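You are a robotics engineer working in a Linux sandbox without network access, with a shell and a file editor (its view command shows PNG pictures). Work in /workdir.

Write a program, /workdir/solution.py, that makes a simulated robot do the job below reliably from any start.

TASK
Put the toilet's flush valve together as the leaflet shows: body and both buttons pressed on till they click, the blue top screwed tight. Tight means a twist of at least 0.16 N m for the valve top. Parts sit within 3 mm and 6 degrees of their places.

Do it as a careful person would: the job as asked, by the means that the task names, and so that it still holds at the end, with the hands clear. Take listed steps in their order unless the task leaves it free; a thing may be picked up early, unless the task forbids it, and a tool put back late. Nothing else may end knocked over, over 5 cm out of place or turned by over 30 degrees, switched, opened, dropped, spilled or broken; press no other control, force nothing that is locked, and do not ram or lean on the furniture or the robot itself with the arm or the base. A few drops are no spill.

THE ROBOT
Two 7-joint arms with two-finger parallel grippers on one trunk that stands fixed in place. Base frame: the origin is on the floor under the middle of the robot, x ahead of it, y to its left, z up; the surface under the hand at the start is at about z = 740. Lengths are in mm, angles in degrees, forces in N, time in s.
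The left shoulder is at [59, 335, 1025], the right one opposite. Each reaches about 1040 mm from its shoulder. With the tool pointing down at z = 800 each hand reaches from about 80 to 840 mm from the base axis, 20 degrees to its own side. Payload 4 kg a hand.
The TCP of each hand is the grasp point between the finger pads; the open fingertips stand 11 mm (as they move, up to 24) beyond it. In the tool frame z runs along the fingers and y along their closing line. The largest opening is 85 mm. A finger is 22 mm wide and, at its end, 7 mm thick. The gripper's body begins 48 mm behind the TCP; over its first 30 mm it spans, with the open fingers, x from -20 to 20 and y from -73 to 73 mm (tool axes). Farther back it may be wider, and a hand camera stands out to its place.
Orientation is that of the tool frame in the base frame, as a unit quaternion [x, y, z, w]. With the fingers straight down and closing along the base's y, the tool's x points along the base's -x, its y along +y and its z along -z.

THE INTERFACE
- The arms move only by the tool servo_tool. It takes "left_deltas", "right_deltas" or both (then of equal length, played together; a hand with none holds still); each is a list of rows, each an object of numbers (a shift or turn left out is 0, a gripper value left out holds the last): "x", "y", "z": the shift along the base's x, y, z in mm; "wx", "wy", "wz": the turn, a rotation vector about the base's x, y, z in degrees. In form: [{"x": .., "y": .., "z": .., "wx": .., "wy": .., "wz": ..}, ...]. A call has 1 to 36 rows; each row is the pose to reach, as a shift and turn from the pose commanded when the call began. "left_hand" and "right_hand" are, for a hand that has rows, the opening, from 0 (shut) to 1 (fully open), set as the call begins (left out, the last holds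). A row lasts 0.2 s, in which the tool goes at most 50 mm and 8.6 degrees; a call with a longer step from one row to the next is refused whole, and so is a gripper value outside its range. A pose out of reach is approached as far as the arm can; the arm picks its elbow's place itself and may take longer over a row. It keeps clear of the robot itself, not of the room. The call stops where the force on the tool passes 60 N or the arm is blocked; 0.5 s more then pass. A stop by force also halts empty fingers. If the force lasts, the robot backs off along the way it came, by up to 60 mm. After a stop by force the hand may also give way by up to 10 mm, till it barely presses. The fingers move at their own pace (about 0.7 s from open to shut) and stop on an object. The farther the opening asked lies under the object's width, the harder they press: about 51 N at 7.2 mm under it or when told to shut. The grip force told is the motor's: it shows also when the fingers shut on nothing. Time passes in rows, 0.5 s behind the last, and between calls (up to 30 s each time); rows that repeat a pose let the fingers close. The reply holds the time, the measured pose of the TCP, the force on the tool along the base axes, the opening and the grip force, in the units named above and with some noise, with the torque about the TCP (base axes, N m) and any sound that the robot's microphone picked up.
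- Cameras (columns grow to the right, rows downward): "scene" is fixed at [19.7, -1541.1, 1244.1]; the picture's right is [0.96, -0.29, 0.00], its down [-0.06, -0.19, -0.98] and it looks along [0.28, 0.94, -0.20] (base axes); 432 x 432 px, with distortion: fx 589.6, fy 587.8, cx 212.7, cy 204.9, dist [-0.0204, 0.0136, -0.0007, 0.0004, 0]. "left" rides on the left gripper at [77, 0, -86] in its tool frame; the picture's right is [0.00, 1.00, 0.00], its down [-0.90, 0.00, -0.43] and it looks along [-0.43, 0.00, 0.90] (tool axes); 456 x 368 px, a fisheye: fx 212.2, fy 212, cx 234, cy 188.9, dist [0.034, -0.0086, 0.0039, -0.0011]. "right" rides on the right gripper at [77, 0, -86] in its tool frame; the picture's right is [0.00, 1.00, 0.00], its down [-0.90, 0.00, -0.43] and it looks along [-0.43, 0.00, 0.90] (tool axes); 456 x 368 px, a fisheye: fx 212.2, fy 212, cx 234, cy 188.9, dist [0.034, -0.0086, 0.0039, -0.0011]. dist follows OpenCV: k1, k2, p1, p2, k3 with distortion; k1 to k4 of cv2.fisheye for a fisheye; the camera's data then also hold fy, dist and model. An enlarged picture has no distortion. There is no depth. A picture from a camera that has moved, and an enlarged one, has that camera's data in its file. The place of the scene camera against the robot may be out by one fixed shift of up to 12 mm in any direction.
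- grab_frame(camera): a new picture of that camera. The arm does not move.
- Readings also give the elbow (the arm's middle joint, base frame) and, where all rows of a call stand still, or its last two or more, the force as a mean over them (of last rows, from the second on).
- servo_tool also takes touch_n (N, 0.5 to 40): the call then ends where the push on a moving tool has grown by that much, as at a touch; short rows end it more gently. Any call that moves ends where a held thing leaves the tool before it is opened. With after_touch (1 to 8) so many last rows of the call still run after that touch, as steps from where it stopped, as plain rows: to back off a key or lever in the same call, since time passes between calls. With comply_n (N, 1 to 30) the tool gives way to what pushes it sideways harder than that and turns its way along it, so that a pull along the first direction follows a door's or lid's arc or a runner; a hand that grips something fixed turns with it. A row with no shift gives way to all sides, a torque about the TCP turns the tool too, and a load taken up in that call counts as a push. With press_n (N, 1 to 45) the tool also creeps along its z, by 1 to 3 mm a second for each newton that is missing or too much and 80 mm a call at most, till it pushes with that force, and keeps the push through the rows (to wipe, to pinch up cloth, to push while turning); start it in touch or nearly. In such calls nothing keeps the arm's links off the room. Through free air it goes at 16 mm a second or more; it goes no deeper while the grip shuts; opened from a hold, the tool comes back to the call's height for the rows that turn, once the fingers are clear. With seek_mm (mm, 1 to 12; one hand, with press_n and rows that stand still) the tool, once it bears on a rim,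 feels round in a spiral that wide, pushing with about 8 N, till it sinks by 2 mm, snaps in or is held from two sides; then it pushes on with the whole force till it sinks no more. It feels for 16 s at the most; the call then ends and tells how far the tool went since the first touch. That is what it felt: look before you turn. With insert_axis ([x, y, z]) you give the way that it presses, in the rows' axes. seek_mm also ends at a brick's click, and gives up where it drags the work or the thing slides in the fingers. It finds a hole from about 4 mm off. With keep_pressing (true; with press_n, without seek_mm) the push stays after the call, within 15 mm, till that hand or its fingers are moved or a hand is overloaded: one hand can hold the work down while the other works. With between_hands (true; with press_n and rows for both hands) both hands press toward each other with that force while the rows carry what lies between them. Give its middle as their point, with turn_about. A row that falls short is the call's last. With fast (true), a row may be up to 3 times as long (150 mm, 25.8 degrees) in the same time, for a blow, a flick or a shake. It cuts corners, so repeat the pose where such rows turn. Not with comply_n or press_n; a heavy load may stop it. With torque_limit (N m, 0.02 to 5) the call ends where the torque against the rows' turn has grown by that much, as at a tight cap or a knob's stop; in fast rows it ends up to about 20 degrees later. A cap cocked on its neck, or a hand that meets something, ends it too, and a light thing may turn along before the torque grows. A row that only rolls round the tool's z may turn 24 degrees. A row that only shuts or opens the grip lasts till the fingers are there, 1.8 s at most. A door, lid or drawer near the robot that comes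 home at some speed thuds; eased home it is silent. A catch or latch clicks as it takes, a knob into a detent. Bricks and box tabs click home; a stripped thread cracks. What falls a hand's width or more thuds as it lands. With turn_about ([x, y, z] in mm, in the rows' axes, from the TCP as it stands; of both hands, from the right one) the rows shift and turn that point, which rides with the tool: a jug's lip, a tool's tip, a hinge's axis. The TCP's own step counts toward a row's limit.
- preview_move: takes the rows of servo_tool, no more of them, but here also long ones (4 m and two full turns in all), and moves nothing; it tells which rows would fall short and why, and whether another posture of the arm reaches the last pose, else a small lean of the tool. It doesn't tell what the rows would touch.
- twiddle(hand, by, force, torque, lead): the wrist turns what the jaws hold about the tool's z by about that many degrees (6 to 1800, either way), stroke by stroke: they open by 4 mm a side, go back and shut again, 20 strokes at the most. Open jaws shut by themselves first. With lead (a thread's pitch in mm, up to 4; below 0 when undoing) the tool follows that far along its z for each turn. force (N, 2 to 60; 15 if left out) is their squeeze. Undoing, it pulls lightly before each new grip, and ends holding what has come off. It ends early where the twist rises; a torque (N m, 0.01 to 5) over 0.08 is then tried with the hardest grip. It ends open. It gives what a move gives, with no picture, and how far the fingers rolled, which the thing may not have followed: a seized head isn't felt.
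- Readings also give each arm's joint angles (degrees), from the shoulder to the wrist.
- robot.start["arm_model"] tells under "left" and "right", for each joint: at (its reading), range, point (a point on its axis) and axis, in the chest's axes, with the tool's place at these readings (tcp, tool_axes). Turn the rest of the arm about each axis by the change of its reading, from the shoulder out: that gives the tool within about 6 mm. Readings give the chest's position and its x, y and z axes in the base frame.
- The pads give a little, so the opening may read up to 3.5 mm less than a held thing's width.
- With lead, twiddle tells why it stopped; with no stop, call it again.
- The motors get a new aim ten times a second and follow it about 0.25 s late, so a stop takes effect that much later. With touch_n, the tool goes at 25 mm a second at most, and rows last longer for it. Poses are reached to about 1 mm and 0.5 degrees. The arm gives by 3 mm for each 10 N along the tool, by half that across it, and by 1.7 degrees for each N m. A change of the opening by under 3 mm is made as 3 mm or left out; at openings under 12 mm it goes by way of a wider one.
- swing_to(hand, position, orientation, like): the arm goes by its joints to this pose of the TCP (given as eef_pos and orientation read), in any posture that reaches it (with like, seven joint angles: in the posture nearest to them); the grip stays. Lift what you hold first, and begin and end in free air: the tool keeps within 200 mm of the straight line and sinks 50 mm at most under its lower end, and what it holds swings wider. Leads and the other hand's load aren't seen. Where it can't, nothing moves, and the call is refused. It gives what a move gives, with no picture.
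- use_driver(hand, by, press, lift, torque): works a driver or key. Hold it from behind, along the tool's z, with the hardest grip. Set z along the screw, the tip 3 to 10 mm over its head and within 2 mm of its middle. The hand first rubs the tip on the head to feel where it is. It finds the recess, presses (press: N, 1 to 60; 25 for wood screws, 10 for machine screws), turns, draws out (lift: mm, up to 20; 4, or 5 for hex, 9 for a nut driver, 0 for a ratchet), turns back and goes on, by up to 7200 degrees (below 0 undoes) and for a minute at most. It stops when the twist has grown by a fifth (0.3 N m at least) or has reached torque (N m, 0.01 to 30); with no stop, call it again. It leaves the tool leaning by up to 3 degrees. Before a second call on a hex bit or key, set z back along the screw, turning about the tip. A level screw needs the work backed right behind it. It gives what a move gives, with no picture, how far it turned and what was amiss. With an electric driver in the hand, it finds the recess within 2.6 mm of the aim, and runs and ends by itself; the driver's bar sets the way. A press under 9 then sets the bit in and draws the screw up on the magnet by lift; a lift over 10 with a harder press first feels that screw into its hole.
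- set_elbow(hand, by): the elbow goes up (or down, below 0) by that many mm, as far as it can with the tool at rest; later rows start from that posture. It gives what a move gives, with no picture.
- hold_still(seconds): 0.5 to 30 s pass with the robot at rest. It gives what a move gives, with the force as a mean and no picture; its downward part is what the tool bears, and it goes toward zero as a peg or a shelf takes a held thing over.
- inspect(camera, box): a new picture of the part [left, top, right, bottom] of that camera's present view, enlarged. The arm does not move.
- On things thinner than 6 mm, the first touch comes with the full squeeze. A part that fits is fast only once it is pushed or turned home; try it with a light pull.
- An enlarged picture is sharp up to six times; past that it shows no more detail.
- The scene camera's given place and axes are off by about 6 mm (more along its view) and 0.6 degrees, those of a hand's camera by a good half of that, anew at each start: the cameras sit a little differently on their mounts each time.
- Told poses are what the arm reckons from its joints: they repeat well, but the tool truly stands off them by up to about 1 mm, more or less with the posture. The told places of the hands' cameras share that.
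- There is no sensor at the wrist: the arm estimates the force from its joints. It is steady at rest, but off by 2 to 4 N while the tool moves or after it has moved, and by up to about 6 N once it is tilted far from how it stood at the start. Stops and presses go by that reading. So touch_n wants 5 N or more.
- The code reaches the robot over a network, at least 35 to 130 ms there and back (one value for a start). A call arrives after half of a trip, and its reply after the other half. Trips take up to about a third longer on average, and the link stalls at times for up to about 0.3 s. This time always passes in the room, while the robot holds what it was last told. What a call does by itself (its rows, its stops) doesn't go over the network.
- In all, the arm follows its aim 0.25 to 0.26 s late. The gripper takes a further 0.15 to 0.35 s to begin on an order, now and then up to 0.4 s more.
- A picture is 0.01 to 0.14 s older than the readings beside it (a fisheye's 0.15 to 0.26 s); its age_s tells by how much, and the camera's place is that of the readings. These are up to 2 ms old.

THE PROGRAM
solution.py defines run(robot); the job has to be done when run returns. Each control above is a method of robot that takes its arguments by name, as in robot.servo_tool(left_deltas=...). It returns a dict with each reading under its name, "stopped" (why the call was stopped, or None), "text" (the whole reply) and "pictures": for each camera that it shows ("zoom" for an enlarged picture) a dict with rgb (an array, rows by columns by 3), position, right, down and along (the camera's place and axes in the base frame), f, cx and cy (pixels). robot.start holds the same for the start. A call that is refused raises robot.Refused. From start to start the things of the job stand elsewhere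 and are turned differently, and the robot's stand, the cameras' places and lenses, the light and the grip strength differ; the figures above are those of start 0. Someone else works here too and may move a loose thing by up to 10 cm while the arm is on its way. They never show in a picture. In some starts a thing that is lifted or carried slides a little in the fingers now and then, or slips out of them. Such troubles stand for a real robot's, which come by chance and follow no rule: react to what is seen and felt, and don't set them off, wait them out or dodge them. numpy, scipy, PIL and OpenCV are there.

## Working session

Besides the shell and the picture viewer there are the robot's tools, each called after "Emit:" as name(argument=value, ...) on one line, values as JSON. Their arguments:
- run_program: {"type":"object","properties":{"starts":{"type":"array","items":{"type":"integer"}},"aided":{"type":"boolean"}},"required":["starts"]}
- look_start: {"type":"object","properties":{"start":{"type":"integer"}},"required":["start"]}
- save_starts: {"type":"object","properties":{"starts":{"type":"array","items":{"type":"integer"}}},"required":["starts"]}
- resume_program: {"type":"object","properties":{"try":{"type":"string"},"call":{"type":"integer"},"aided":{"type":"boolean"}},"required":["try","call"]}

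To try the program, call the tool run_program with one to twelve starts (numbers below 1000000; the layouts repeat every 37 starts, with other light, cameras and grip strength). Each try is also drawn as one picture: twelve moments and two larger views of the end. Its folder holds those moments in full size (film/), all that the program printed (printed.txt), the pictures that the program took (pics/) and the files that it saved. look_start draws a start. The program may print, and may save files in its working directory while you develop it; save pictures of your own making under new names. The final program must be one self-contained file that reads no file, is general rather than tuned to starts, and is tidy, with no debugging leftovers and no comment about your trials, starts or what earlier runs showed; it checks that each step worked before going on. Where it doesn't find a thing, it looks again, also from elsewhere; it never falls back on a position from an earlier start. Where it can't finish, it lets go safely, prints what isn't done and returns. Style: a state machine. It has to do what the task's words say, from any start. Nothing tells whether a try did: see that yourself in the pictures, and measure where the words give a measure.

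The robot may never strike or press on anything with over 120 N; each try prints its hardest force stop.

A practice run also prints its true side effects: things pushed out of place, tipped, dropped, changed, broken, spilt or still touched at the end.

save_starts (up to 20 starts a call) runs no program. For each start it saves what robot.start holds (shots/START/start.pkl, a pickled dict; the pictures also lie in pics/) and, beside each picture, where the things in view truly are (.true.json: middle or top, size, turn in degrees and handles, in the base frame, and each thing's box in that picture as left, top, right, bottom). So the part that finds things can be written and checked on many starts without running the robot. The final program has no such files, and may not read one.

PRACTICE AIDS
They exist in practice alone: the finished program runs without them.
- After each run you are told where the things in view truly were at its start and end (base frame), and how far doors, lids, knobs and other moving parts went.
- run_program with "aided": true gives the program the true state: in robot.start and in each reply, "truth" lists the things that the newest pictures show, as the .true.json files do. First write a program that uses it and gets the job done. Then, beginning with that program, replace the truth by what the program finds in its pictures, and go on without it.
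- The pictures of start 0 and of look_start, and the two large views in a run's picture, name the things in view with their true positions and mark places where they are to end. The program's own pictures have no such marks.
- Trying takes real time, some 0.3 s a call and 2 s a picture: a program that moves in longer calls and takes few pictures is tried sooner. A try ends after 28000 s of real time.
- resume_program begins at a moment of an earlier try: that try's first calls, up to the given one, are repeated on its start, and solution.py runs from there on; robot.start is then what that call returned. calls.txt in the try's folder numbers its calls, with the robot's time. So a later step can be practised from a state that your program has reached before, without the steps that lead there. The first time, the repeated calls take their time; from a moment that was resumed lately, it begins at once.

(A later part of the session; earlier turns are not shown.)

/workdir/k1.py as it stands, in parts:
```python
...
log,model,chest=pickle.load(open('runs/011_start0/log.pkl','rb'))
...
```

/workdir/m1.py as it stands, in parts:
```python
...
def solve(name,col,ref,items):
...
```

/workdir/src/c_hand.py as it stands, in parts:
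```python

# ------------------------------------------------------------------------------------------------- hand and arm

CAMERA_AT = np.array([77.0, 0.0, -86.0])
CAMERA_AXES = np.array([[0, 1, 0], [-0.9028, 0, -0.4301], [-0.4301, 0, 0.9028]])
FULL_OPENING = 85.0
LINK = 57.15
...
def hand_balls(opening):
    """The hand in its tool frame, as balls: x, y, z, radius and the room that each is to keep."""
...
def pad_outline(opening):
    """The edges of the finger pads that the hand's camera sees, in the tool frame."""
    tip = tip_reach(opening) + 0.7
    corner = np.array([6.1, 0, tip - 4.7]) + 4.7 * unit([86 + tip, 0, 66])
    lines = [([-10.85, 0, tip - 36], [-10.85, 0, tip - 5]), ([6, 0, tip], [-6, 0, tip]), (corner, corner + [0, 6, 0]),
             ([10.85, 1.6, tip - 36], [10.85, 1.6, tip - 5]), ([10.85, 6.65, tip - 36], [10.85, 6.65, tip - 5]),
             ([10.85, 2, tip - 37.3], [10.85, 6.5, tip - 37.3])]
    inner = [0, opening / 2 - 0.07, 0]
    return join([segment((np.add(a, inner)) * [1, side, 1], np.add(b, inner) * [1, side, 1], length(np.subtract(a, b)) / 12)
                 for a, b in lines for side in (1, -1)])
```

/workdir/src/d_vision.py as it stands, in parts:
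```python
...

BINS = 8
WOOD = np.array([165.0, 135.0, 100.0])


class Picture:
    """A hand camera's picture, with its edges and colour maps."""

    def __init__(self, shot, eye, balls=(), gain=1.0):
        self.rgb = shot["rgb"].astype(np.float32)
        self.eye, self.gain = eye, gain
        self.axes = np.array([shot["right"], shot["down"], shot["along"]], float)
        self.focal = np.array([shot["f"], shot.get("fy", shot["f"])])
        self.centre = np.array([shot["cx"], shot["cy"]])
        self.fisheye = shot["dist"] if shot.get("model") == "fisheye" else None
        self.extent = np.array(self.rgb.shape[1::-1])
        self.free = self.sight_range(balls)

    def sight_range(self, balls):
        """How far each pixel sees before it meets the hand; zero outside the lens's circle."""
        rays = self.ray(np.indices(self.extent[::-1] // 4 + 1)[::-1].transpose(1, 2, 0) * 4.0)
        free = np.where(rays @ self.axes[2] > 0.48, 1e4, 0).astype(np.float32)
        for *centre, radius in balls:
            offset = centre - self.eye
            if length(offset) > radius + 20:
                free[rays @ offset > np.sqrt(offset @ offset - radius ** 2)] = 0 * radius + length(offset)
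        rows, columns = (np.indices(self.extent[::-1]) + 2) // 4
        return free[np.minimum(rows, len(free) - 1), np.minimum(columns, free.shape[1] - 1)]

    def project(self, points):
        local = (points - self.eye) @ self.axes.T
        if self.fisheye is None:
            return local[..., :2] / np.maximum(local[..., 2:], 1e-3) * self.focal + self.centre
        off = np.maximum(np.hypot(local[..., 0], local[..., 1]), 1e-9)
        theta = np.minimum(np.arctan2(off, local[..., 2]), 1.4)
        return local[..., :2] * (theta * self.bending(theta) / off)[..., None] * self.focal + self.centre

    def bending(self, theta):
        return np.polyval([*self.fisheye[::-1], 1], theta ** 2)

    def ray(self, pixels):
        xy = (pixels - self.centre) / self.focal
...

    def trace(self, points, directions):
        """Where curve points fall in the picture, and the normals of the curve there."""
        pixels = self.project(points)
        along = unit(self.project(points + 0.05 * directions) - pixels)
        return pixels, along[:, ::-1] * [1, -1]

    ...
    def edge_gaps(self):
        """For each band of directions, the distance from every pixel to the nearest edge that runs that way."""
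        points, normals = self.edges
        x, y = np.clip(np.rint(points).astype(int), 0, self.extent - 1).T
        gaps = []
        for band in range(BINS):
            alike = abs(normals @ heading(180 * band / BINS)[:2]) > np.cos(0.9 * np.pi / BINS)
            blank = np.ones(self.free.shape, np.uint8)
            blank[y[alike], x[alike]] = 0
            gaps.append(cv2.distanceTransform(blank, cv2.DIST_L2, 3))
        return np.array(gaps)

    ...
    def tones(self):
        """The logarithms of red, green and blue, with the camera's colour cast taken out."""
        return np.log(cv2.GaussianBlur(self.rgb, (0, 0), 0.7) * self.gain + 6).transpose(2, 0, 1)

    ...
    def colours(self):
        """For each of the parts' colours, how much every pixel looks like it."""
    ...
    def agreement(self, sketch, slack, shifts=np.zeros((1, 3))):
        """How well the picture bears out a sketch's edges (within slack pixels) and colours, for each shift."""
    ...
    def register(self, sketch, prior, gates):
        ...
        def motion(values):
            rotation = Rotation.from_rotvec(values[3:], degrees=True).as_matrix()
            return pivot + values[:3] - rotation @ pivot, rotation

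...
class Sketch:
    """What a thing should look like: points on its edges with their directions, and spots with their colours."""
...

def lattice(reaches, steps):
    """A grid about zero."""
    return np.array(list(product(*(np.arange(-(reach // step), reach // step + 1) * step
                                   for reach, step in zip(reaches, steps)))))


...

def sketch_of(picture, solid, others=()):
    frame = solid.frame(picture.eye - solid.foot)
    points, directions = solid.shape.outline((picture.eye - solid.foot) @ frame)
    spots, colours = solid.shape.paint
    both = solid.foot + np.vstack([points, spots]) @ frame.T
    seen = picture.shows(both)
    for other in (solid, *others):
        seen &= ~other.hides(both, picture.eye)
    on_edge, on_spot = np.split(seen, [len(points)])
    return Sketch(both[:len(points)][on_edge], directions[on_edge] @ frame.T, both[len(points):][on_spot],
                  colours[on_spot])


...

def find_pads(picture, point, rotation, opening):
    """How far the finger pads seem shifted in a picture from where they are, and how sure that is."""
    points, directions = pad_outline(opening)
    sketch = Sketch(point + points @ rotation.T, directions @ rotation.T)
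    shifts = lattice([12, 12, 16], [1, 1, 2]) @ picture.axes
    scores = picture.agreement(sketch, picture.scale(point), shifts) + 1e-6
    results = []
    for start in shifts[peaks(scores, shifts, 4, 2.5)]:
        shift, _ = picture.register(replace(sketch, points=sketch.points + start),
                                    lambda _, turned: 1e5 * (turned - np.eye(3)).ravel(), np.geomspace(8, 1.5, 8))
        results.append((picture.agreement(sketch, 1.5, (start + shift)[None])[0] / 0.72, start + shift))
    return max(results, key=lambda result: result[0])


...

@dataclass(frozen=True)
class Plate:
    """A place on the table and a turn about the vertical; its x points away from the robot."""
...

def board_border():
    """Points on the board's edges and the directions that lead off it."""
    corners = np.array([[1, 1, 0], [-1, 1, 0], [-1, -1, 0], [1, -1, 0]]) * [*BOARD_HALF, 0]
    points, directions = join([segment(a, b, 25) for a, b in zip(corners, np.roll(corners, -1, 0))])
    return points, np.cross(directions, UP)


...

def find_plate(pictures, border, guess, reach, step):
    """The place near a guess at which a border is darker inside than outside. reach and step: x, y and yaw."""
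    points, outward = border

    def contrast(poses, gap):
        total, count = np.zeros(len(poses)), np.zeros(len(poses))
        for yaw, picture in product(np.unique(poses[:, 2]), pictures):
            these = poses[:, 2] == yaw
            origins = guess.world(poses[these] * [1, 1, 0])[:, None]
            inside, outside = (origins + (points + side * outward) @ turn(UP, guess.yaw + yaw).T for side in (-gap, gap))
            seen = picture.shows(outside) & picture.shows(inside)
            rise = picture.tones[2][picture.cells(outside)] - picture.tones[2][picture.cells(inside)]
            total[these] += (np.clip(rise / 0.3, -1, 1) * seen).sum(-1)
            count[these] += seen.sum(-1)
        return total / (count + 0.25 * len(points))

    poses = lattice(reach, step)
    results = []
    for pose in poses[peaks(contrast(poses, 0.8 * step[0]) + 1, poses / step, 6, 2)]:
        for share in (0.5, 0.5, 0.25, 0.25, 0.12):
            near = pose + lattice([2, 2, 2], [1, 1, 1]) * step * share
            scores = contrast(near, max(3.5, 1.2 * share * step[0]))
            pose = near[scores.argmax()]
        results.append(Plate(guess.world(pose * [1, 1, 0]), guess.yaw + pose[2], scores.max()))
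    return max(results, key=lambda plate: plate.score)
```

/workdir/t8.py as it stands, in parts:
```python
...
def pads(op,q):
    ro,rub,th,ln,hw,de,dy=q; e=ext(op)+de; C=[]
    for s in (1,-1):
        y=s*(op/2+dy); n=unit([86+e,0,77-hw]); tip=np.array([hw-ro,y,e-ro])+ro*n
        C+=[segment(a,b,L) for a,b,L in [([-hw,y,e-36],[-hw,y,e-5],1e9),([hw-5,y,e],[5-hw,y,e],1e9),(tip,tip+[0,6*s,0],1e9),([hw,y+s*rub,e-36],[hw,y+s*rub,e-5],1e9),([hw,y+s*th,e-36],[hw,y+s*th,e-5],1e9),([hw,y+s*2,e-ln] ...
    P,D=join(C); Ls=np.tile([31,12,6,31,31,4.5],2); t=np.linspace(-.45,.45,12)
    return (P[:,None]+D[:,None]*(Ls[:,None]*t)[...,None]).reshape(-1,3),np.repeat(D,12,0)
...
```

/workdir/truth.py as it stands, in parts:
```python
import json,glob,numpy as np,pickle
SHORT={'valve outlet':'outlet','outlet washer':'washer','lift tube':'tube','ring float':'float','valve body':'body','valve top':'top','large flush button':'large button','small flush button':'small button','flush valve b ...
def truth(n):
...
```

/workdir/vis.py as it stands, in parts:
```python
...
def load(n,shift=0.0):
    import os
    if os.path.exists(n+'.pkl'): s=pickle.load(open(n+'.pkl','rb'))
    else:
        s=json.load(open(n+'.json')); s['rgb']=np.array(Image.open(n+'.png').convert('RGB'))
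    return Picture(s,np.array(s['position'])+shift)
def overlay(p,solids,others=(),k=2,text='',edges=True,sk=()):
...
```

View /workdir/m.png

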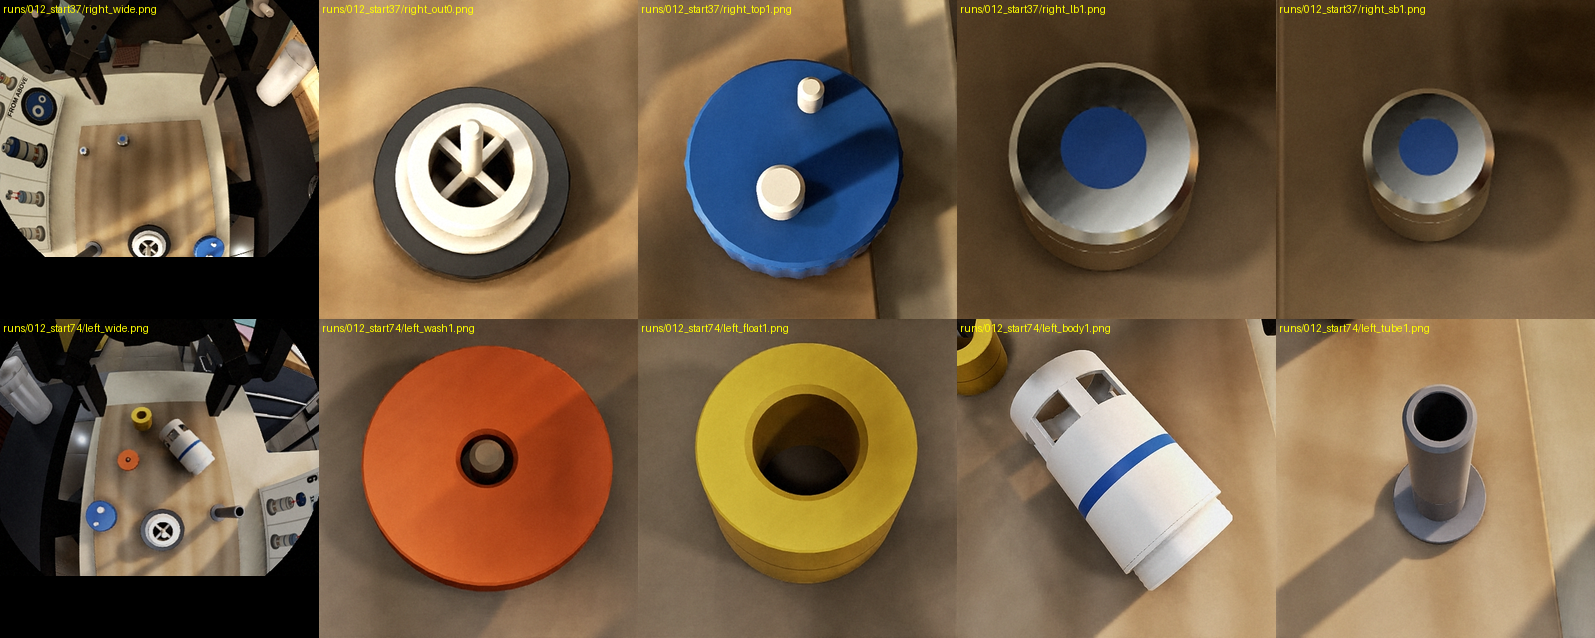

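```bash
cd /workdir && cat > src/a_base.py <<'E'
"""Assembles a toilet's flush valve with two arms and their hand cameras.

The parts are solids of revolution. They are found by fitting their profiles to the edges and colours in the
pictures, and moved along paths that are checked against a model of the arms and of everything on the table.
A state machine (Job) takes one part after the other through pick, insert, check and press or tighten.
Lengths are in mm, angles in degrees, forces in N.
"""
from collections import Counter
from dataclasses import dataclass, field, replace
from enum import Enum
from functools import cached_property, lru_cache
from itertools import islice, product

import cv2
import numpy as np
from scipy.spatial import cKDTree
from scipy.spatial.transform import Rotation

UP = np.array([0.0, 0.0, 1.0])
LEVEL = np.array([1.0, 1.0, 0.0])
TABLE_Z = 740.0
BOARD_Z = 748.0
BOARD_HALF = np.array([145.0, 280.0])


class Setback(Exception):
    """A step did not work."""


# ---------------------------------------------------------------------------------------------------- geometry

def length(v):
    return np.linalg.norm(v, axis=-1)


def unit(v):
    v = np.asarray(v, float)
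    return v / np.maximum(length(v)[..., None], 1e-9)


def rotation_of(vector):
    return Rotation.from_rotvec(vector, degrees=True).as_matrix()


def turn(axis, degrees):
    return rotation_of(unit(axis) * degrees)


def turn_between(start, end):
    """The rotation vector that takes one orientation to another."""
    return Rotation.from_matrix(end @ start.T).as_rotvec(degrees=True)


def angle(a, b):
    return np.degrees(np.arccos(np.clip(unit(a) @ unit(b), -1, 1)))


def heading(degrees):
    return np.array([np.cos(np.radians(degrees)), np.sin(np.radians(degrees)), 0.0])


def across(axis):
    """A unit vector square to the axis; level unless the axis is upright."""
    side = np.cross(UP, axis)
    return unit(side if length(side) > 1e-3 else np.cross([1.0, 0.0, 0.0], axis))


def axes_of(z, y):
    """The frame with this z axis whose y axis lies nearest to y."""
    x = unit(np.cross(y, z))
    return np.column_stack([x, np.cross(z, x), z])


def ramp(x, low, high):
    return np.clip((x - low) / (high - low), 0, 1)


def outside(*gaps):
    """The distance to a box, from how far a point lies beyond each pair of its faces; below zero inside."""
    gaps = np.array(gaps)
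    return np.sqrt((np.maximum(gaps, 0) ** 2).sum(0)) + np.minimum(gaps.max(0), 0)


def segment(a, b, step):
    """Points spread evenly between two points, and the direction at each."""
    a, b = np.asarray(a, float), np.asarray(b, float)
    count = max(1, round(length(b - a) / step))
    return a + (np.arange(count)[:, None] + 0.5) / count * (b - a), np.tile(unit(b - a), (count, 1))


def circle(radius, height, step):
    """Points spread evenly round a circle about the z axis, and the direction at each."""
    angles = np.linspace(0, 2 * np.pi, max(12, round(2 * np.pi * radius / step)), endpoint=False)
    c, s, zero = np.cos(angles), np.sin(angles), np.zeros_like(angles)
    return np.column_stack([radius * c, radius * s, zero + height]), np.column_stack([-s, c, zero])


def join(curves):
    return tuple(np.concatenate(column) for column in zip(*curves))


def lattice(reaches, steps):
    """A grid about zero."""
    ticks = [np.arange(-(reach // step), reach // step + 1) * step for reach, step in zip(reaches, steps)]
    return np.stack(np.meshgrid(*ticks, indexing="ij"), -1).reshape(-1, len(ticks)).astype(float)


def peaks(scores, places, count, apart):
    """The indices of the best positive scores whose places lie apart."""
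    scores, found = scores.copy(), []
    while len(found) < count and scores.max() > 0:
        found.append(scores.argmax())
        scores[length(places - places[found[-1]]) < apart] = 0
    return found


@dataclass(frozen=True, eq=False)
class Pose:
    """A point and three axes, the columns of frame."""
    point: np.ndarray
    frame: np.ndarray

    @property
    def along(self):
        return self.frame[:, 2]

    def world(self, points):
        return self.point + np.asarray(points) @ self.frame.T

    def local(self, points):
        return (points - self.point) @ self.frame

    def place(self, solid):
        """A solid that is given in these axes, in the base frame."""
        return solid.moved(self.point, self.frame)

    def take(self, solid):
        """A solid that is given in the base frame, in these axes."""
        return solid.moved(-self.point @ self.frame, self.frame.T)

    def shifted(self, shift):
        return Pose(self.point + shift, self.frame)

    def backed(self, distance):
        return self.shifted(-distance * self.along)

    def gap(self, other):
        """How far apart two poses are, a degree counting as two millimetres."""
        return length(other.point - self.point) + 2 * length(turn_between(self.frame, other.frame))

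    def line(self, end, long_way=False):
        """Poses one row apart up to the end; the turn about the vertical may go the long way round."""
        _, _, z, w = Rotation.from_matrix(end.frame @ self.frame.T).as_quat()
        twist = (np.degrees(2 * np.arctan2(z, w)) + 180) % 360 - 180
        twist -= np.copysign(360, twist) * long_way
        lean, shift = turn_between(self.frame, turn(UP, -twist) @ end.frame), end.point - self.point
        count = int(max(length(shift) / 42, np.hypot(twist, length(lean)) / 8)) + 1
        return [Pose(self.point + share * shift, turn(UP, share * twist) @ rotation_of(share * lean) @ self.frame)
                for share in np.arange(1, count + 1) / count]
E
cat > src/b_shapes.py <<'E'


# ------------------------------------------------------------------------------------------------------- parts

ORANGE, YELLOW, BLUE, WHITE, DARK = range(5)


class Shape:
    """A solid of revolution. A profile lists corners as radius, height and the colour of the face that follows."""

    def __init__(self, name, *profiles):
        self.name, self.profiles = name, profiles
        self.corners = np.array([corner[:2] for profile in profiles for corner in profile], float)
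        self.faces = [(np.array(a[:2], float), np.array(b[:2], float), a[2] if len(a) > 2 else None)
                      for profile in profiles for a, b in zip(profile, profile[1:] + profile[:1]) if a[0] or b[0]]
        self.radius, self.height = self.corners.max(axis=0)
        self.size = np.hypot(self.radius, self.height / 2)
        walls = {a[0] for a, b, _ in self.faces if a[0] == b[0] and b[1] > a[1]}
        self.cylinders = [(r, self.corners[self.corners[:, 0] > r - 2, 1].max()) for r in sorted(walls)]

    def carrying(self, part, height):
        """This shape with a part on its axis."""
        return Shape("valve", *self.profiles,
                     *([(r, h + height, *colour) for r, h, *colour in profile] for profile in part.profiles))

    def outline(self, eye):
        """Rims and silhouette lines for an eye in the shape's x-z plane."""
        step = self.size / 14
        curves = [circle(r, h, step) for r, h in self.corners if r > 0]
        for a, b, _ in self.faces:
            if a[0] == b[0] < eye[0] and b[1] - a[1] > 2:
                x = a[0] ** 2 / eye[0]
                y = np.sqrt(a[0] ** 2 - x ** 2)
                curves += [segment([x, side, a[1]], [x, side, b[1]], step / 2) for side in (y, -y)]
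        return join(curves)

    @cached_property
    def paint(self):
        """Points on the coloured faces, and their colours."""
        step = self.size / 5
        rings = [(circle(r, h, step)[0], colour) for a, b, colour in self.faces if colour is not None
                 for r, h in segment(a, b, step)[0]]
        return join([(points, np.full(len(points), colour)) for points, colour in rings])

    @cached_property
    def skin(self):
        """Points on the outer rims and walls, for checks of clearance."""
        hull = cv2.convexHull(np.float32(np.vstack([self.corners, [[0, 0]]]))).reshape(-1, 2)
        rims = [a for a in hull if a[0] > 0]
        rims += [p for a, b, _ in self.faces if b[1] - a[1] > 15 for p in segment(a, b, 15)[0]]
        return np.concatenate([circle(r, h, 12)[0] for r, h in rims])


@dataclass(frozen=True, eq=False)
class Solid:
    """A shape at a place: the middle of its foot and the direction from there to its top."""
    shape: Shape
    foot: np.ndarray
    axis: np.ndarray
    score: float = 0.0

    def at(self, height):
        return self.foot + height * self.axis

    @property
    def middle(self):
        return self.at(self.shape.height / 2)

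    @property
    def tilt(self):
        return angle(self.axis, UP)

    @cached_property
    def pose(self):
        return Pose(self.foot, axes_of(self.axis, across(self.axis)))

    @cached_property
    def skin(self):
        return self.pose.world(self.shape.skin)

    def moved(self, shift, rotation=np.eye(3)):
        return replace(self, foot=rotation @ self.foot + shift, axis=rotation @ self.axis)

    def set_on(self, spot):
        """The solid with its middle over a spot and its lowest point at the spot's height."""
        return self.moved(spot - [*self.middle[:2], self.skin[:, 2].min()])

    def distance(self, points):
        """Distance from points to the stack of cylinders that holds the solid; below zero inside."""
        offset = points - self.foot
        h = offset @ self.axis
        r = np.sqrt(np.maximum((offset ** 2).sum(-1) - h ** 2, 0))
        return np.min([outside(r - radius, np.maximum(h - top, -h)) for radius, top in self.shape.cylinders], axis=0)

    def hides(self, points, eye):
        """Which points have a face of this solid between them and the eye."""
        start, ray = self.pose.local(points), unit(eye - points) @ self.pose.frame
        rise = np.where(abs(ray[:, 2:]) < 1e-4, 1e-4, ray[:, 2:])
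        (r, h), (dr, dh) = np.array([(a, b - a) for a, b, _ in self.shape.faces]).transpose(1, 2, 0)
        t, dt = (h - start[:, 2:]) / rise, dh / rise
        x, y = start[:, :1] + t * ray[:, :1], start[:, 1:2] + t * ray[:, 1:2]
        dx, dy = dt * ray[:, :1], dt * ray[:, 1:2]
        a, b, c = dx * dx + dy * dy - dr * dr + 1e-12, x * dx + y * dy - r * dr, x * x + y * y - r * r
        square = b * b - a * c
        share = (-b + np.sqrt(abs(square)) * np.array([1, -1])[:, None, None]) / a
        reach = t + share * dt
        hit = (square >= 0) & (share > -1e-6) & (share < 1 + 1e-6) & (reach > 0.4)
        return (hit & (reach < length(eye - points)[:, None])).any(axis=(0, 2))


def button(name, radius, bore, dot):
    return Shape(name, [(0, 11), (bore, 11), (bore, 1.2), (bore + 1.2, 0), (radius, 0.2), (radius, 15.8),
                        (radius - 1.2, 17), (dot, 17.2, BLUE), (0, 17.2)])


def stem(name, radius):
    return Shape(name, [(0, 0), (radius, 0, WHITE), (radius, 9), (radius - 1, 10, WHITE), (0, 10)])


OUTLET = Shape("outlet", [(17, 0), (39.8, 0), (40.3, 1.5, DARK), (40.3, 10.3), (39.5, 12, DARK), (31, 12),
                          (31, 15.5, WHITE), (25.2, 16, WHITE), (25.2, 28.5), (23.7, 30, WHITE), (17, 29.8)],
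               [(0, 26), (4, 26, WHITE), (4, 70.5), (2.5, 72), (0, 72)])
WASHER = Shape("washer", [(5.4, 0, ORANGE), (21.9, 0.3, ORANGE), (21.9, 5.7, ORANGE), (5.4, 6), (4.6, 5.2), (4.6, 0.8)])
TUBE = Shape("tube", [(7, 0, DARK), (18, 0.2), (18, 3.6, DARK), (10, 4, DARK), (10, 82.8), (8.8, 84), (7, 84)])
FLOAT = Shape("float", [(12.2, 0, YELLOW), (22, 0.2, YELLOW), (22, 17.3, YELLOW), (22, 33.7, YELLOW), (12.2, 34),
                        (10.7, 32.5), (10.7, 1.5)])
BODY = Shape("body", [(27, 0), (28.8, 0, WHITE), (28.8, 15), (28.8, 33, WHITE), (28.8, 60, BLUE), (28.8, 66, WHITE),
                      (28.8, 96), (24.8, 96, WHITE), (24.8, 107), (23.8, 108), (22, 108), (22, 93), (25.7, 93),
                      (25.7, 1.3)])
TOP = Shape("top", [(0, 16, BLUE), (25.5, 16), (25.5, 1.5), (27, 0), (29.3, 0.2, BLUE), (29.3, 17.6), (28, 18.9, BLUE),
                    (0, 19)])
LARGE_BUTTON = button("large button", 13, 6.2, 5.8)
SMALL_BUTTON = button("small button", 9, 3.9, 4.0)
LARGE_STEM = stem("large stem", 6)
SMALL_STEM = stem("small stem", 3.65)
PEG = Shape("peg", [(0, 0), (5, 0), (5, 16), (0, 16)])
E
python3 - <<'E'
import re
s=open('src/c_hand.py').read()
s=s.replace("# ------------------------------------------------------------------------------------------------- hand and arm","# -------------------------------------------------------------------------------------------------------- hand")
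s=s.replace("CAMERA_AXES = np.array([[0, 1, 0], [-0.9028, 0, -0.4301], [-0.4301, 0, 0.9028]])\n","")
s=s.replace("""    return join([segment((np.add(a, inner)) * [1, side, 1], np.add(b, inner) * [1, side, 1], length(np.subtract(a, b)) / 12)
                 for a, b in lines for side in (1, -1)])""","""    return join([segment(a * [1, side, 1], b * [1, side, 1], length(a - b) / 12)
                 for a, b in np.array(lines) + inner for side in (1, -1)])""")
open('src/c_hand.py','w').write(s)

s=open('src/d_vision.py').read()
a=s.index('BINS = 8'); b=s.index('    def trace(self')
s=s[:a]+'''BINS = 8


class Camera:
    """A fisheye or, for an enlarged picture, a pinhole camera at a pose: right, down and along."""

    def __init__(self, shot, pose):
        self.pose, self.eye = pose, pose.point
        self.focal = np.array([shot["f"], shot.get("fy", shot["f"])])
        self.centre = np.array([shot["cx"], shot["cy"]])
        self.fisheye = shot["dist"] if shot.get("model") == "fisheye" else None
        self.extent = np.array(shot["rgb"].shape[1::-1])

    def project(self, points):
        local = self.pose.local(points)
        if self.fisheye is None:
            return local[..., :2] / np.maximum(local[..., 2:], 1e-3) * self.focal + self.centre
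        off = np.maximum(np.hypot(local[..., 0], local[..., 1]), 1e-9)
        theta = np.minimum(np.arctan2(off, local[..., 2]), 1.4)
        return local[..., :2] * (theta * self.bending(theta) / off)[..., None] * self.focal + self.centre

    def bending(self, theta):
        return np.polyval([*self.fisheye[::-1], 1], theta ** 2)

    def ray(self, pixels):
        xy = (pixels - self.centre) / self.focal
        ahead = np.ones(xy.shape[:-1] + (1,))
        if self.fisheye is not None:
            bent = theta = np.maximum(length(xy), 1e-9)[..., None]
            for _ in range(4):
                theta = bent / self.bending(theta)
            xy, ahead = xy / bent * np.sin(theta), np.cos(theta)
        return unit(np.concatenate([xy, ahead], -1) @ self.pose.frame.T)

    def scale(self, point):
        """Pixels for a millimetre at a point."""
        depth = length(point - self.eye) if self.fisheye is not None else self.pose.local(point)[2]
        return self.focal[0] / max(depth, 1)

    def cells(self, points):
        """The row and column at which points fall, kept inside the picture."""
        pixels = np.clip(self.project(points) + 0.5, 0, self.extent - 1).astype(int)
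        return pixels[..., 1], pixels[..., 0]


def pose_of(shot):
    return Pose(np.array(shot["position"], float), np.column_stack([shot["right"], shot["down"], shot["along"]]))


class Picture(Camera):
    """A hand camera's picture, with its edges and colour maps. The balls (x, y, z, radius) are the hand."""

    def __init__(self, shot, pose, balls=(), gain=1.0):
        super().__init__(shot, pose)
        self.rgb, self.gain, self.balls = shot["rgb"].astype(np.float32), gain, balls

    @cached_property
    def free(self):
        """How far each pixel sees before it meets the hand; zero outside the lens's circle."""
        rays = self.ray(np.indices(self.extent[::-1] // 4 + 1)[::-1].transpose(1, 2, 0) * 4.0)
        free = np.where(rays @ self.pose.along > 0.48, 1e4, 0)
        for *centre, radius in self.balls:
            offset = centre - self.eye
            if length(offset) > 1.5 * radius:
                covered = rays @ offset > np.sqrt(offset @ offset - radius ** 2)
                free[covered] = np.minimum(free[covered], length(offset))
        rows, columns = (np.indices(self.extent[::-1]) + 2) // 4
        return free[np.minimum(rows, len(free) - 1), np.minimum(columns, free.shape[1] - 1)]

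    def shows(self, points):
        rows, columns = self.cells(points)
        inside = (rows > 1) & (columns > 1) & (rows < self.extent[1] - 2) & (columns < self.extent[0] - 2)
        return inside & (self.free[rows, columns] > length(points - self.eye))

'''+s[b:]
s=s.replace("blank = np.ones(self.free.shape, np.uint8)","blank = np.ones(self.extent[::-1], np.uint8)")
s=s.replace("rotation = Rotation.from_rotvec(values[3:], degrees=True).as_matrix()","rotation = rotation_of(values[3:])")
a=s.index('def lattice'); b=s.index('def sketch_of'); s=s[:a]+s[b:]
s=s.replace("    frame = solid.frame(picture.eye - solid.foot)\n","    frame = axes_of(solid.axis, np.cross(solid.axis, picture.eye - solid.foot))\n")
a=s.index('def find_pads'); b=s.index('    scores = picture.agreement(sketch, picture.scale(point)')
s=s[:a]+'''def find_pads(picture, tool, opening):
    """How sure it is that a picture shows the finger pads, and how far they seem shifted from where they are."""
    points, directions = pad_outline(opening)
    sketch = Sketch(tool.world(points), directions @ tool.frame.T)
    shifts = lattice([12, 12, 16], [1, 1, 2]) @ picture.pose.frame.T
'''+s[b:].replace("picture.scale(point)","picture.scale(tool.point)")
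a=s.index('@dataclass(frozen=True)\nclass Plate'); b=s.index('def board_border'); s=s[:a]+s[b:]
a=s.index('def find_plate')
s=s[:a]+'''def find_plate(pictures, border, guess, reach, step):
    """How clearly a border is darker inside than outside, at its best pose near a guess. reach, step: x, y, yaw."""
    points, outward = border

    def contrast(moves, gap):
        total, count = np.zeros(len(moves)), np.zeros(len(moves))
        for yaw, picture in product(np.unique(moves[:, 2]), pictures):
            these = moves[:, 2] == yaw
            origins, frame = guess.world(moves[these] * LEVEL)[:, None], turn(UP, yaw) @ guess.frame
            inner, outer = (origins + (points + side * outward) @ frame.T for side in (-gap, gap))
            seen = picture.shows(outer) & picture.shows(inner)
            rise = picture.tones[2][picture.cells(outer)] - picture.tones[2][picture.cells(inner)]
            total[these] += (np.clip(rise / 0.3, -1, 1) * seen).sum(-1)
            count[these] += seen.sum(-1)
        return total / (count + 0.25 * len(points))

    moves = lattice(reach, step)
    results = []
    for move in moves[peaks(contrast(moves, 0.8 * step[0]) + 1, moves / step, 6, 2)]:
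        for share in (0.5, 0.5, 0.25, 0.25, 0.12):
            near = move + lattice([2, 2, 2], [1, 1, 1]) * step * share
            scores = contrast(near, max(3.5, 1.2 * share * step[0]))
            move = near[scores.argmax()]
        results.append((scores.max(), Pose(guess.world(move * LEVEL), turn(UP, move[2]) @ guess.frame)))
    return max(results, key=lambda result: result[0])
'''
open('src/d_vision.py','w').write(s)
s=open('vis.py').read()
s=s.replace("return Picture(s,np.array(s['position'])+shift)","return Picture(s,pose_of(s).shifted(shift))")
open('vis.py','w').write(s)
E
cat > src/e_arm.py <<'E'


# --------------------------------------------------------------------------------------------------------- arm

WRIST = 309.5
STRETCH = (290.0, 718.0)
JOINT_MARGINS = np.array([[6, 6, 6, 14, 6, 6, 6], [6, 6, 6, 4, 6, 6, 6]]).T
CROSS = np.cross(np.eye(3)[:, None], np.eye(3)).transpose(0, 2, 1)


class Chain:
    """An arm's joints, and how the robot's controller moves them."""

    def __init__(self, model, chest):
        self.zero = np.array(model["at"])
        self.low, self.high = (np.array(model["range"]) + JOINT_MARGINS * [1, -1]).T
        self.points, self.axes = chest.world(model["point"]), unit(model["axis"]) @ chest.frame.T
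        self.tool = Pose(chest.world(model["tcp"]), chest.frame @ np.array(model["tool_axes"]).T)
        self.shoulder = self.points[1]
        self.skews = np.tensordot(self.axes, CROSS, 1)

    def place(self, joints):
        """The tool's pose, and a point and the axis of each joint."""
        turns = np.radians(joints - self.zero)[:, None, None]
        steps = np.eye(3) + np.sin(turns) * self.skews + (1 - np.cos(turns)) * self.skews @ self.skews
        frame, shift, points, axes = np.eye(3), np.zeros(3), [], []
        for point, axis, step in zip(self.points, self.axes, steps):
            points.append(frame @ point + shift)
            axes.append(frame @ axis)
            frame = frame @ step
            shift = points[-1] - frame @ point
        return Pose(frame @ self.tool.point + shift, frame @ self.tool.frame), np.array(points), np.array(axes)

    def follow(self, joints, path):
        """The joint angles at each pose of a path, or None if they come near a limit or have to race."""
        low, high, course = np.minimum(self.low, joints - 1), np.maximum(self.high, joints + 1), [joints]
        for pose in path:
            for _ in range(3):
                tool, points, axes = self.place(joints)
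                error = [*(pose.point - tool.point) / 300, *np.radians(turn_between(tool.frame, pose.frame))]
                rates = np.hstack([np.cross(axes, tool.point - points) / 300, axes])
                joints = joints + np.degrees(rates @ np.linalg.solve(rates.T @ rates + 1e-3 * np.eye(6), error))
            if (joints < low).any() or (joints > high).any() or abs(joints - course[-1]).max() > 32:
                return None
            course.append(joints)
        return course

    def links(self, joints):
        """Points along the arm from the shoulder to the hand."""
        tool, points, _ = self.place(joints)
        corners = [points[1], points[3], points[5], tool.backed(220).point]
        return np.concatenate([np.linspace(a, b, count + 1)[1:]
                               for a, b, count in zip(corners, corners[1:], (7, 6, 2))])

    def within_reach(self, pose):
        """The pose, drawn level toward the shoulder as far as is needed to reach it."""
        wrist = pose.backed(WRIST).point - self.shoulder
        reach = np.sqrt(max((STRETCH[1] - 12) ** 2 - wrist[2] ** 2, 0))
        return pose.shifted(-max(length(wrist * LEVEL) - reach, 0) * unit(wrist * LEVEL))

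    def strain(self, pose):
        """How awkward a pose is for the arm, from zero up; infinite where it is out of reach."""
        wrist = pose.backed(WRIST).point - self.shoulder
        if not STRETCH[0] < length(wrist) < STRETCH[1]:
            return np.inf
        outward = unit(unit(wrist * LEVEL) + 1.5 * (1 + pose.along[2]) * UP)
        return (ramp(length(wrist), 660, STRETCH[1]) + ramp(length(wrist), 380, STRETCH[0])
                + 1.5 * ramp(angle(pose.frame[:, 0], outward), 90, 170))


@dataclass(frozen=True, eq=False)
class Stance:
    """An arm's present or planned state. What it holds is given in the tool's axes."""
    arm: "Arm"
    pose: Pose
    joints: np.ndarray
    opening: float
    held: Solid = None

    def balls(self):
        """The hand and its load in the tool's axes: x, y, z and radius, with the room that each is to keep."""
        balls = hand_balls(round(self.opening))
        balls = np.column_stack([balls[:, :3], balls[:, 3] + balls[:, 4]])
        return balls if self.held is None else np.vstack([balls, np.pad(self.held.skin, [(0, 0), (0, 1)])])


class Arm:
    """Moves one arm, works its fingers and takes its pictures."""

    def __init__(self, robot, name):
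        self.robot, self.name, self.side = robot, name, 1 if name == "left" else -1
        start = robot.start
        self.chain = Chain(start["arm_model"][name],
                           Pose(np.array(start["chest position"]), np.array(start["chest axes"]).T))
        self.held, self.snaps = None, 0
        self.read(start)
        self.aim = self.pose
        self.lens = start["pictures"][name]
        self.mount = Pose(self.pose.local(self.lens["position"]), self.pose.frame.T @ pose_of(self.lens).frame)
        self.mount_error, self.mount_score, self.gain = np.zeros(3), 0.0, 1.0

    def read(self, reply):
        point, orientation, force, joints, self.opening = (
            reply[f"{self.name}_{key}"] for key in ("eef_pos", "orientation", "wrist_force", "joint angles", "opening"))
        self.pose = Pose(np.array(point), Rotation.from_quat(orientation).as_matrix())
        self.force, self.joints = np.array(force), np.array(joints)
        self.snaps += any("snap" in line for line in reply["text"].splitlines() if line.startswith("heard"))
        return reply

    @property
    def stance(self):
        return Stance(self, self.aim, self.joints, self.opening, self.held)

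    def rows(self, path):
        return {f"{self.name}_deltas": [
            dict(zip(("x", "y", "z", "wx", "wy", "wz"),
                     map(float, [*pose.point - self.aim.point, *turn_between(self.aim.frame, pose.frame)])))
            for pose in path]}

    def servo(self, path, **options):
        """Plays one call's poses and tells why they were stopped, if they were."""
        stopped = self.read(self.robot.servo_tool(**self.rows(path), **options))["stopped"]
        self.aim = self.pose if stopped else path[-1]
        if self.held is not None and self.opening < 2 * self.held.shape.radius - 22 * (self.held.shape is TUBE) - 100:
            pass
        return stopped

    def travel(self, path):
        """Follows a path through free air."""
        path = path + path[-1:]
        for start in range(0, len(path), 20):
            stretch = path[start:start + 20]
            if "fall short" in self.robot.preview_move(**self.rows(stretch))["text"]:
                raise Setback(f"the {self.name} arm cannot follow its path")
            if self.servo(stretch) or self.pose.gap(self.aim) > 12:
                self.aim = self.pose
                raise Setback(f"the {self.name} arm was stopped on its way")
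        self.settle(0.3)

    def settle(self, share=1.0):
        """Brings the reckoned aim toward the measured pose, to which it is close whenever nothing is touched."""
        turned = rotation_of(share * turn_between(self.aim.frame, self.pose.frame))
        self.aim = Pose(self.aim.point + share * (self.pose.point - self.aim.point), turned @ self.aim.frame)

    def step(self, pose):
        """A short straight move, which may begin or end in touch with something."""
        return self.servo(self.aim.line(pose) + [pose])

    def feel(self, pose, force=6.5):
        """Goes straight toward a pose until it touches something, and tells how far short it ended."""
        self.servo(self.aim.line(pose), touch_n=force)
        return length(pose.point - self.pose.point)

    def grip(self, opening):
        self.servo([self.aim], **{f"{self.name}_hand": float(np.clip(opening / FULL_OPENING, 0, 1))})

    def swing(self, pose, joints):
        self.read(self.robot.swing_to(hand=self.name, position=pose.point.tolist(), like=list(joints),
                                      orientation=Rotation.from_matrix(pose.frame).as_quat().tolist()))
        self.aim = self.pose

    def picture(self, shot):
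        balls = hand_balls(round(self.opening))
        return Picture(shot, pose_of(shot).shifted(self.pose.frame @ self.mount_error),
                       np.column_stack([self.pose.world(balls[:, :3]), balls[:, 3] + 0.5]), self.gain)

    def look(self):
        return self.picture(self.read(self.robot.grab_frame(camera=self.name))["pictures"][self.name])

    def zoom(self, point, radius):
        """An enlarged picture of what lies within a radius of a point."""
        camera = Camera(self.lens, Pose(self.pose.world(self.mount.point + self.mount_error),
                                        self.pose.frame @ self.mount.frame))
        half = np.clip(camera.focal[0] * np.arctan(radius / length(point - camera.eye)), 24, 170)
        middle = np.clip(camera.project(point), half, camera.extent - half)
        box = np.rint([*middle - half, *middle + half]).astype(int).tolist()
        return self.picture(self.read(self.robot.inspect(camera=self.name, box=box))["pictures"]["zoom"])

    def calibrate(self):
        """Measures where the camera truly sits, from where it sees the finger pads."""
        self.grip(50)
        score, shift = find_pads(self.zoom(self.pose.world([0, 0, 5]), 45), self.pose, self.opening)
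        if score > max(self.mount_score, 0.5):
            self.mount_score, self.mount_error = score, self.mount_error - shift @ self.pose.frame
E
python3 - <<'E'
s=open('/workdir/src/e_arm.py').read()
s=s.replace("""        if self.held is not None and self.opening < 2 * self.held.shape.radius - 22 * (self.held.shape is TUBE) - 100:
            pass
""","")
open('/workdir/src/e_arm.py','w').write(s)
E
cat > t10.py <<'E'
from vis import *
import k1
class R: start=pickle.load(open('shots/0/start.pkl','rb'))
arms={h:Arm(R,h) for h in('left','right')}
t0=time.time();n=0
for h,q0,p0,R0,p1,R1,q1,(pm,Rm),el in k1.log:
    c=arms[h].chain; path=Pose(np.array(p0),R0).line(Pose(np.array(p1,float),R1)); n+=len(path)
    q=c.follow(np.array(q0),path)
    print(h[0],np.round(q1).astype(int),None if q is None else np.round(q[-1]-q1).astype(int), round(c.strain(path[-1]),1))
print((time.time()-t0)/n)
E
python3 t10.py
```

```text
l [-24  -1   0 107   0  74  84] [0 0 0 0 0 0 0] 0.0
r [ 24  20 -10  81   4  79  26] [ 0  0  1  0 -1  0  1] 0.0
r [ 43  53   7  31  -6  96 -59] [ 0  0  0 -1  0  1  0] 0.9
r [ -8   4  -3 134   0  42  35] [10  0 11  0 -1  0  2] 0.9
r [-50  43 -84 145 -54 -38  80] None inf
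r [ -14   67  -70   66 -148 -109  160] [ 0  0  0 -1  0 -1  0] 0.0
r [-12  32 -68 145 -71 -63  70] None inf
r [-15  37 -74 145 -72 -69  73] None 0.0
r [  24   62  -63   79 -123 -118  175] None 0.0
r [  -9   52  -92  118 -125  -74  165] [0 0 0 0 0 0 0] 0.0
r [  67   36  -35  127 -103  -73   21] [ -9   6 -14   0   2 -10  -2] 0.4
r [ -38   40  -74   88 -142  -81  142] [ 18 -15  39   1 -23  10  21] 0.0
r [ -27   28  -48   88 -159  -74   56] [-1  0  0  1  0  1  0] 0.3
r [ -17   24  -40   91 -164  -71  134] [-1  0 -1  0  1  0 -1] 0.0
r [ -65   65 -131  106 -130 -117  176] None 0.0
l [ 31  20   1  80   0  80 -50] [-13   1 -20   0   7   0  -6] 0.0
l [ 38  54 -12  30  10  97   6] [ 0  0  0 -1  0  0  0] 1.0
l [-55  96 -80 114   7  30  95] [ 0 -1  2  0 -4  0  4] 0.0
l [-58  78 -78 145 -11 -29  84] None inf
l [-58  78 -80 145 -16 -30  88] None 0.0
l [-104   10  -89  105   11   75   72] [ 9 -8 18  0 -9 -1 11] 0.0
0.0004734072942456764
```

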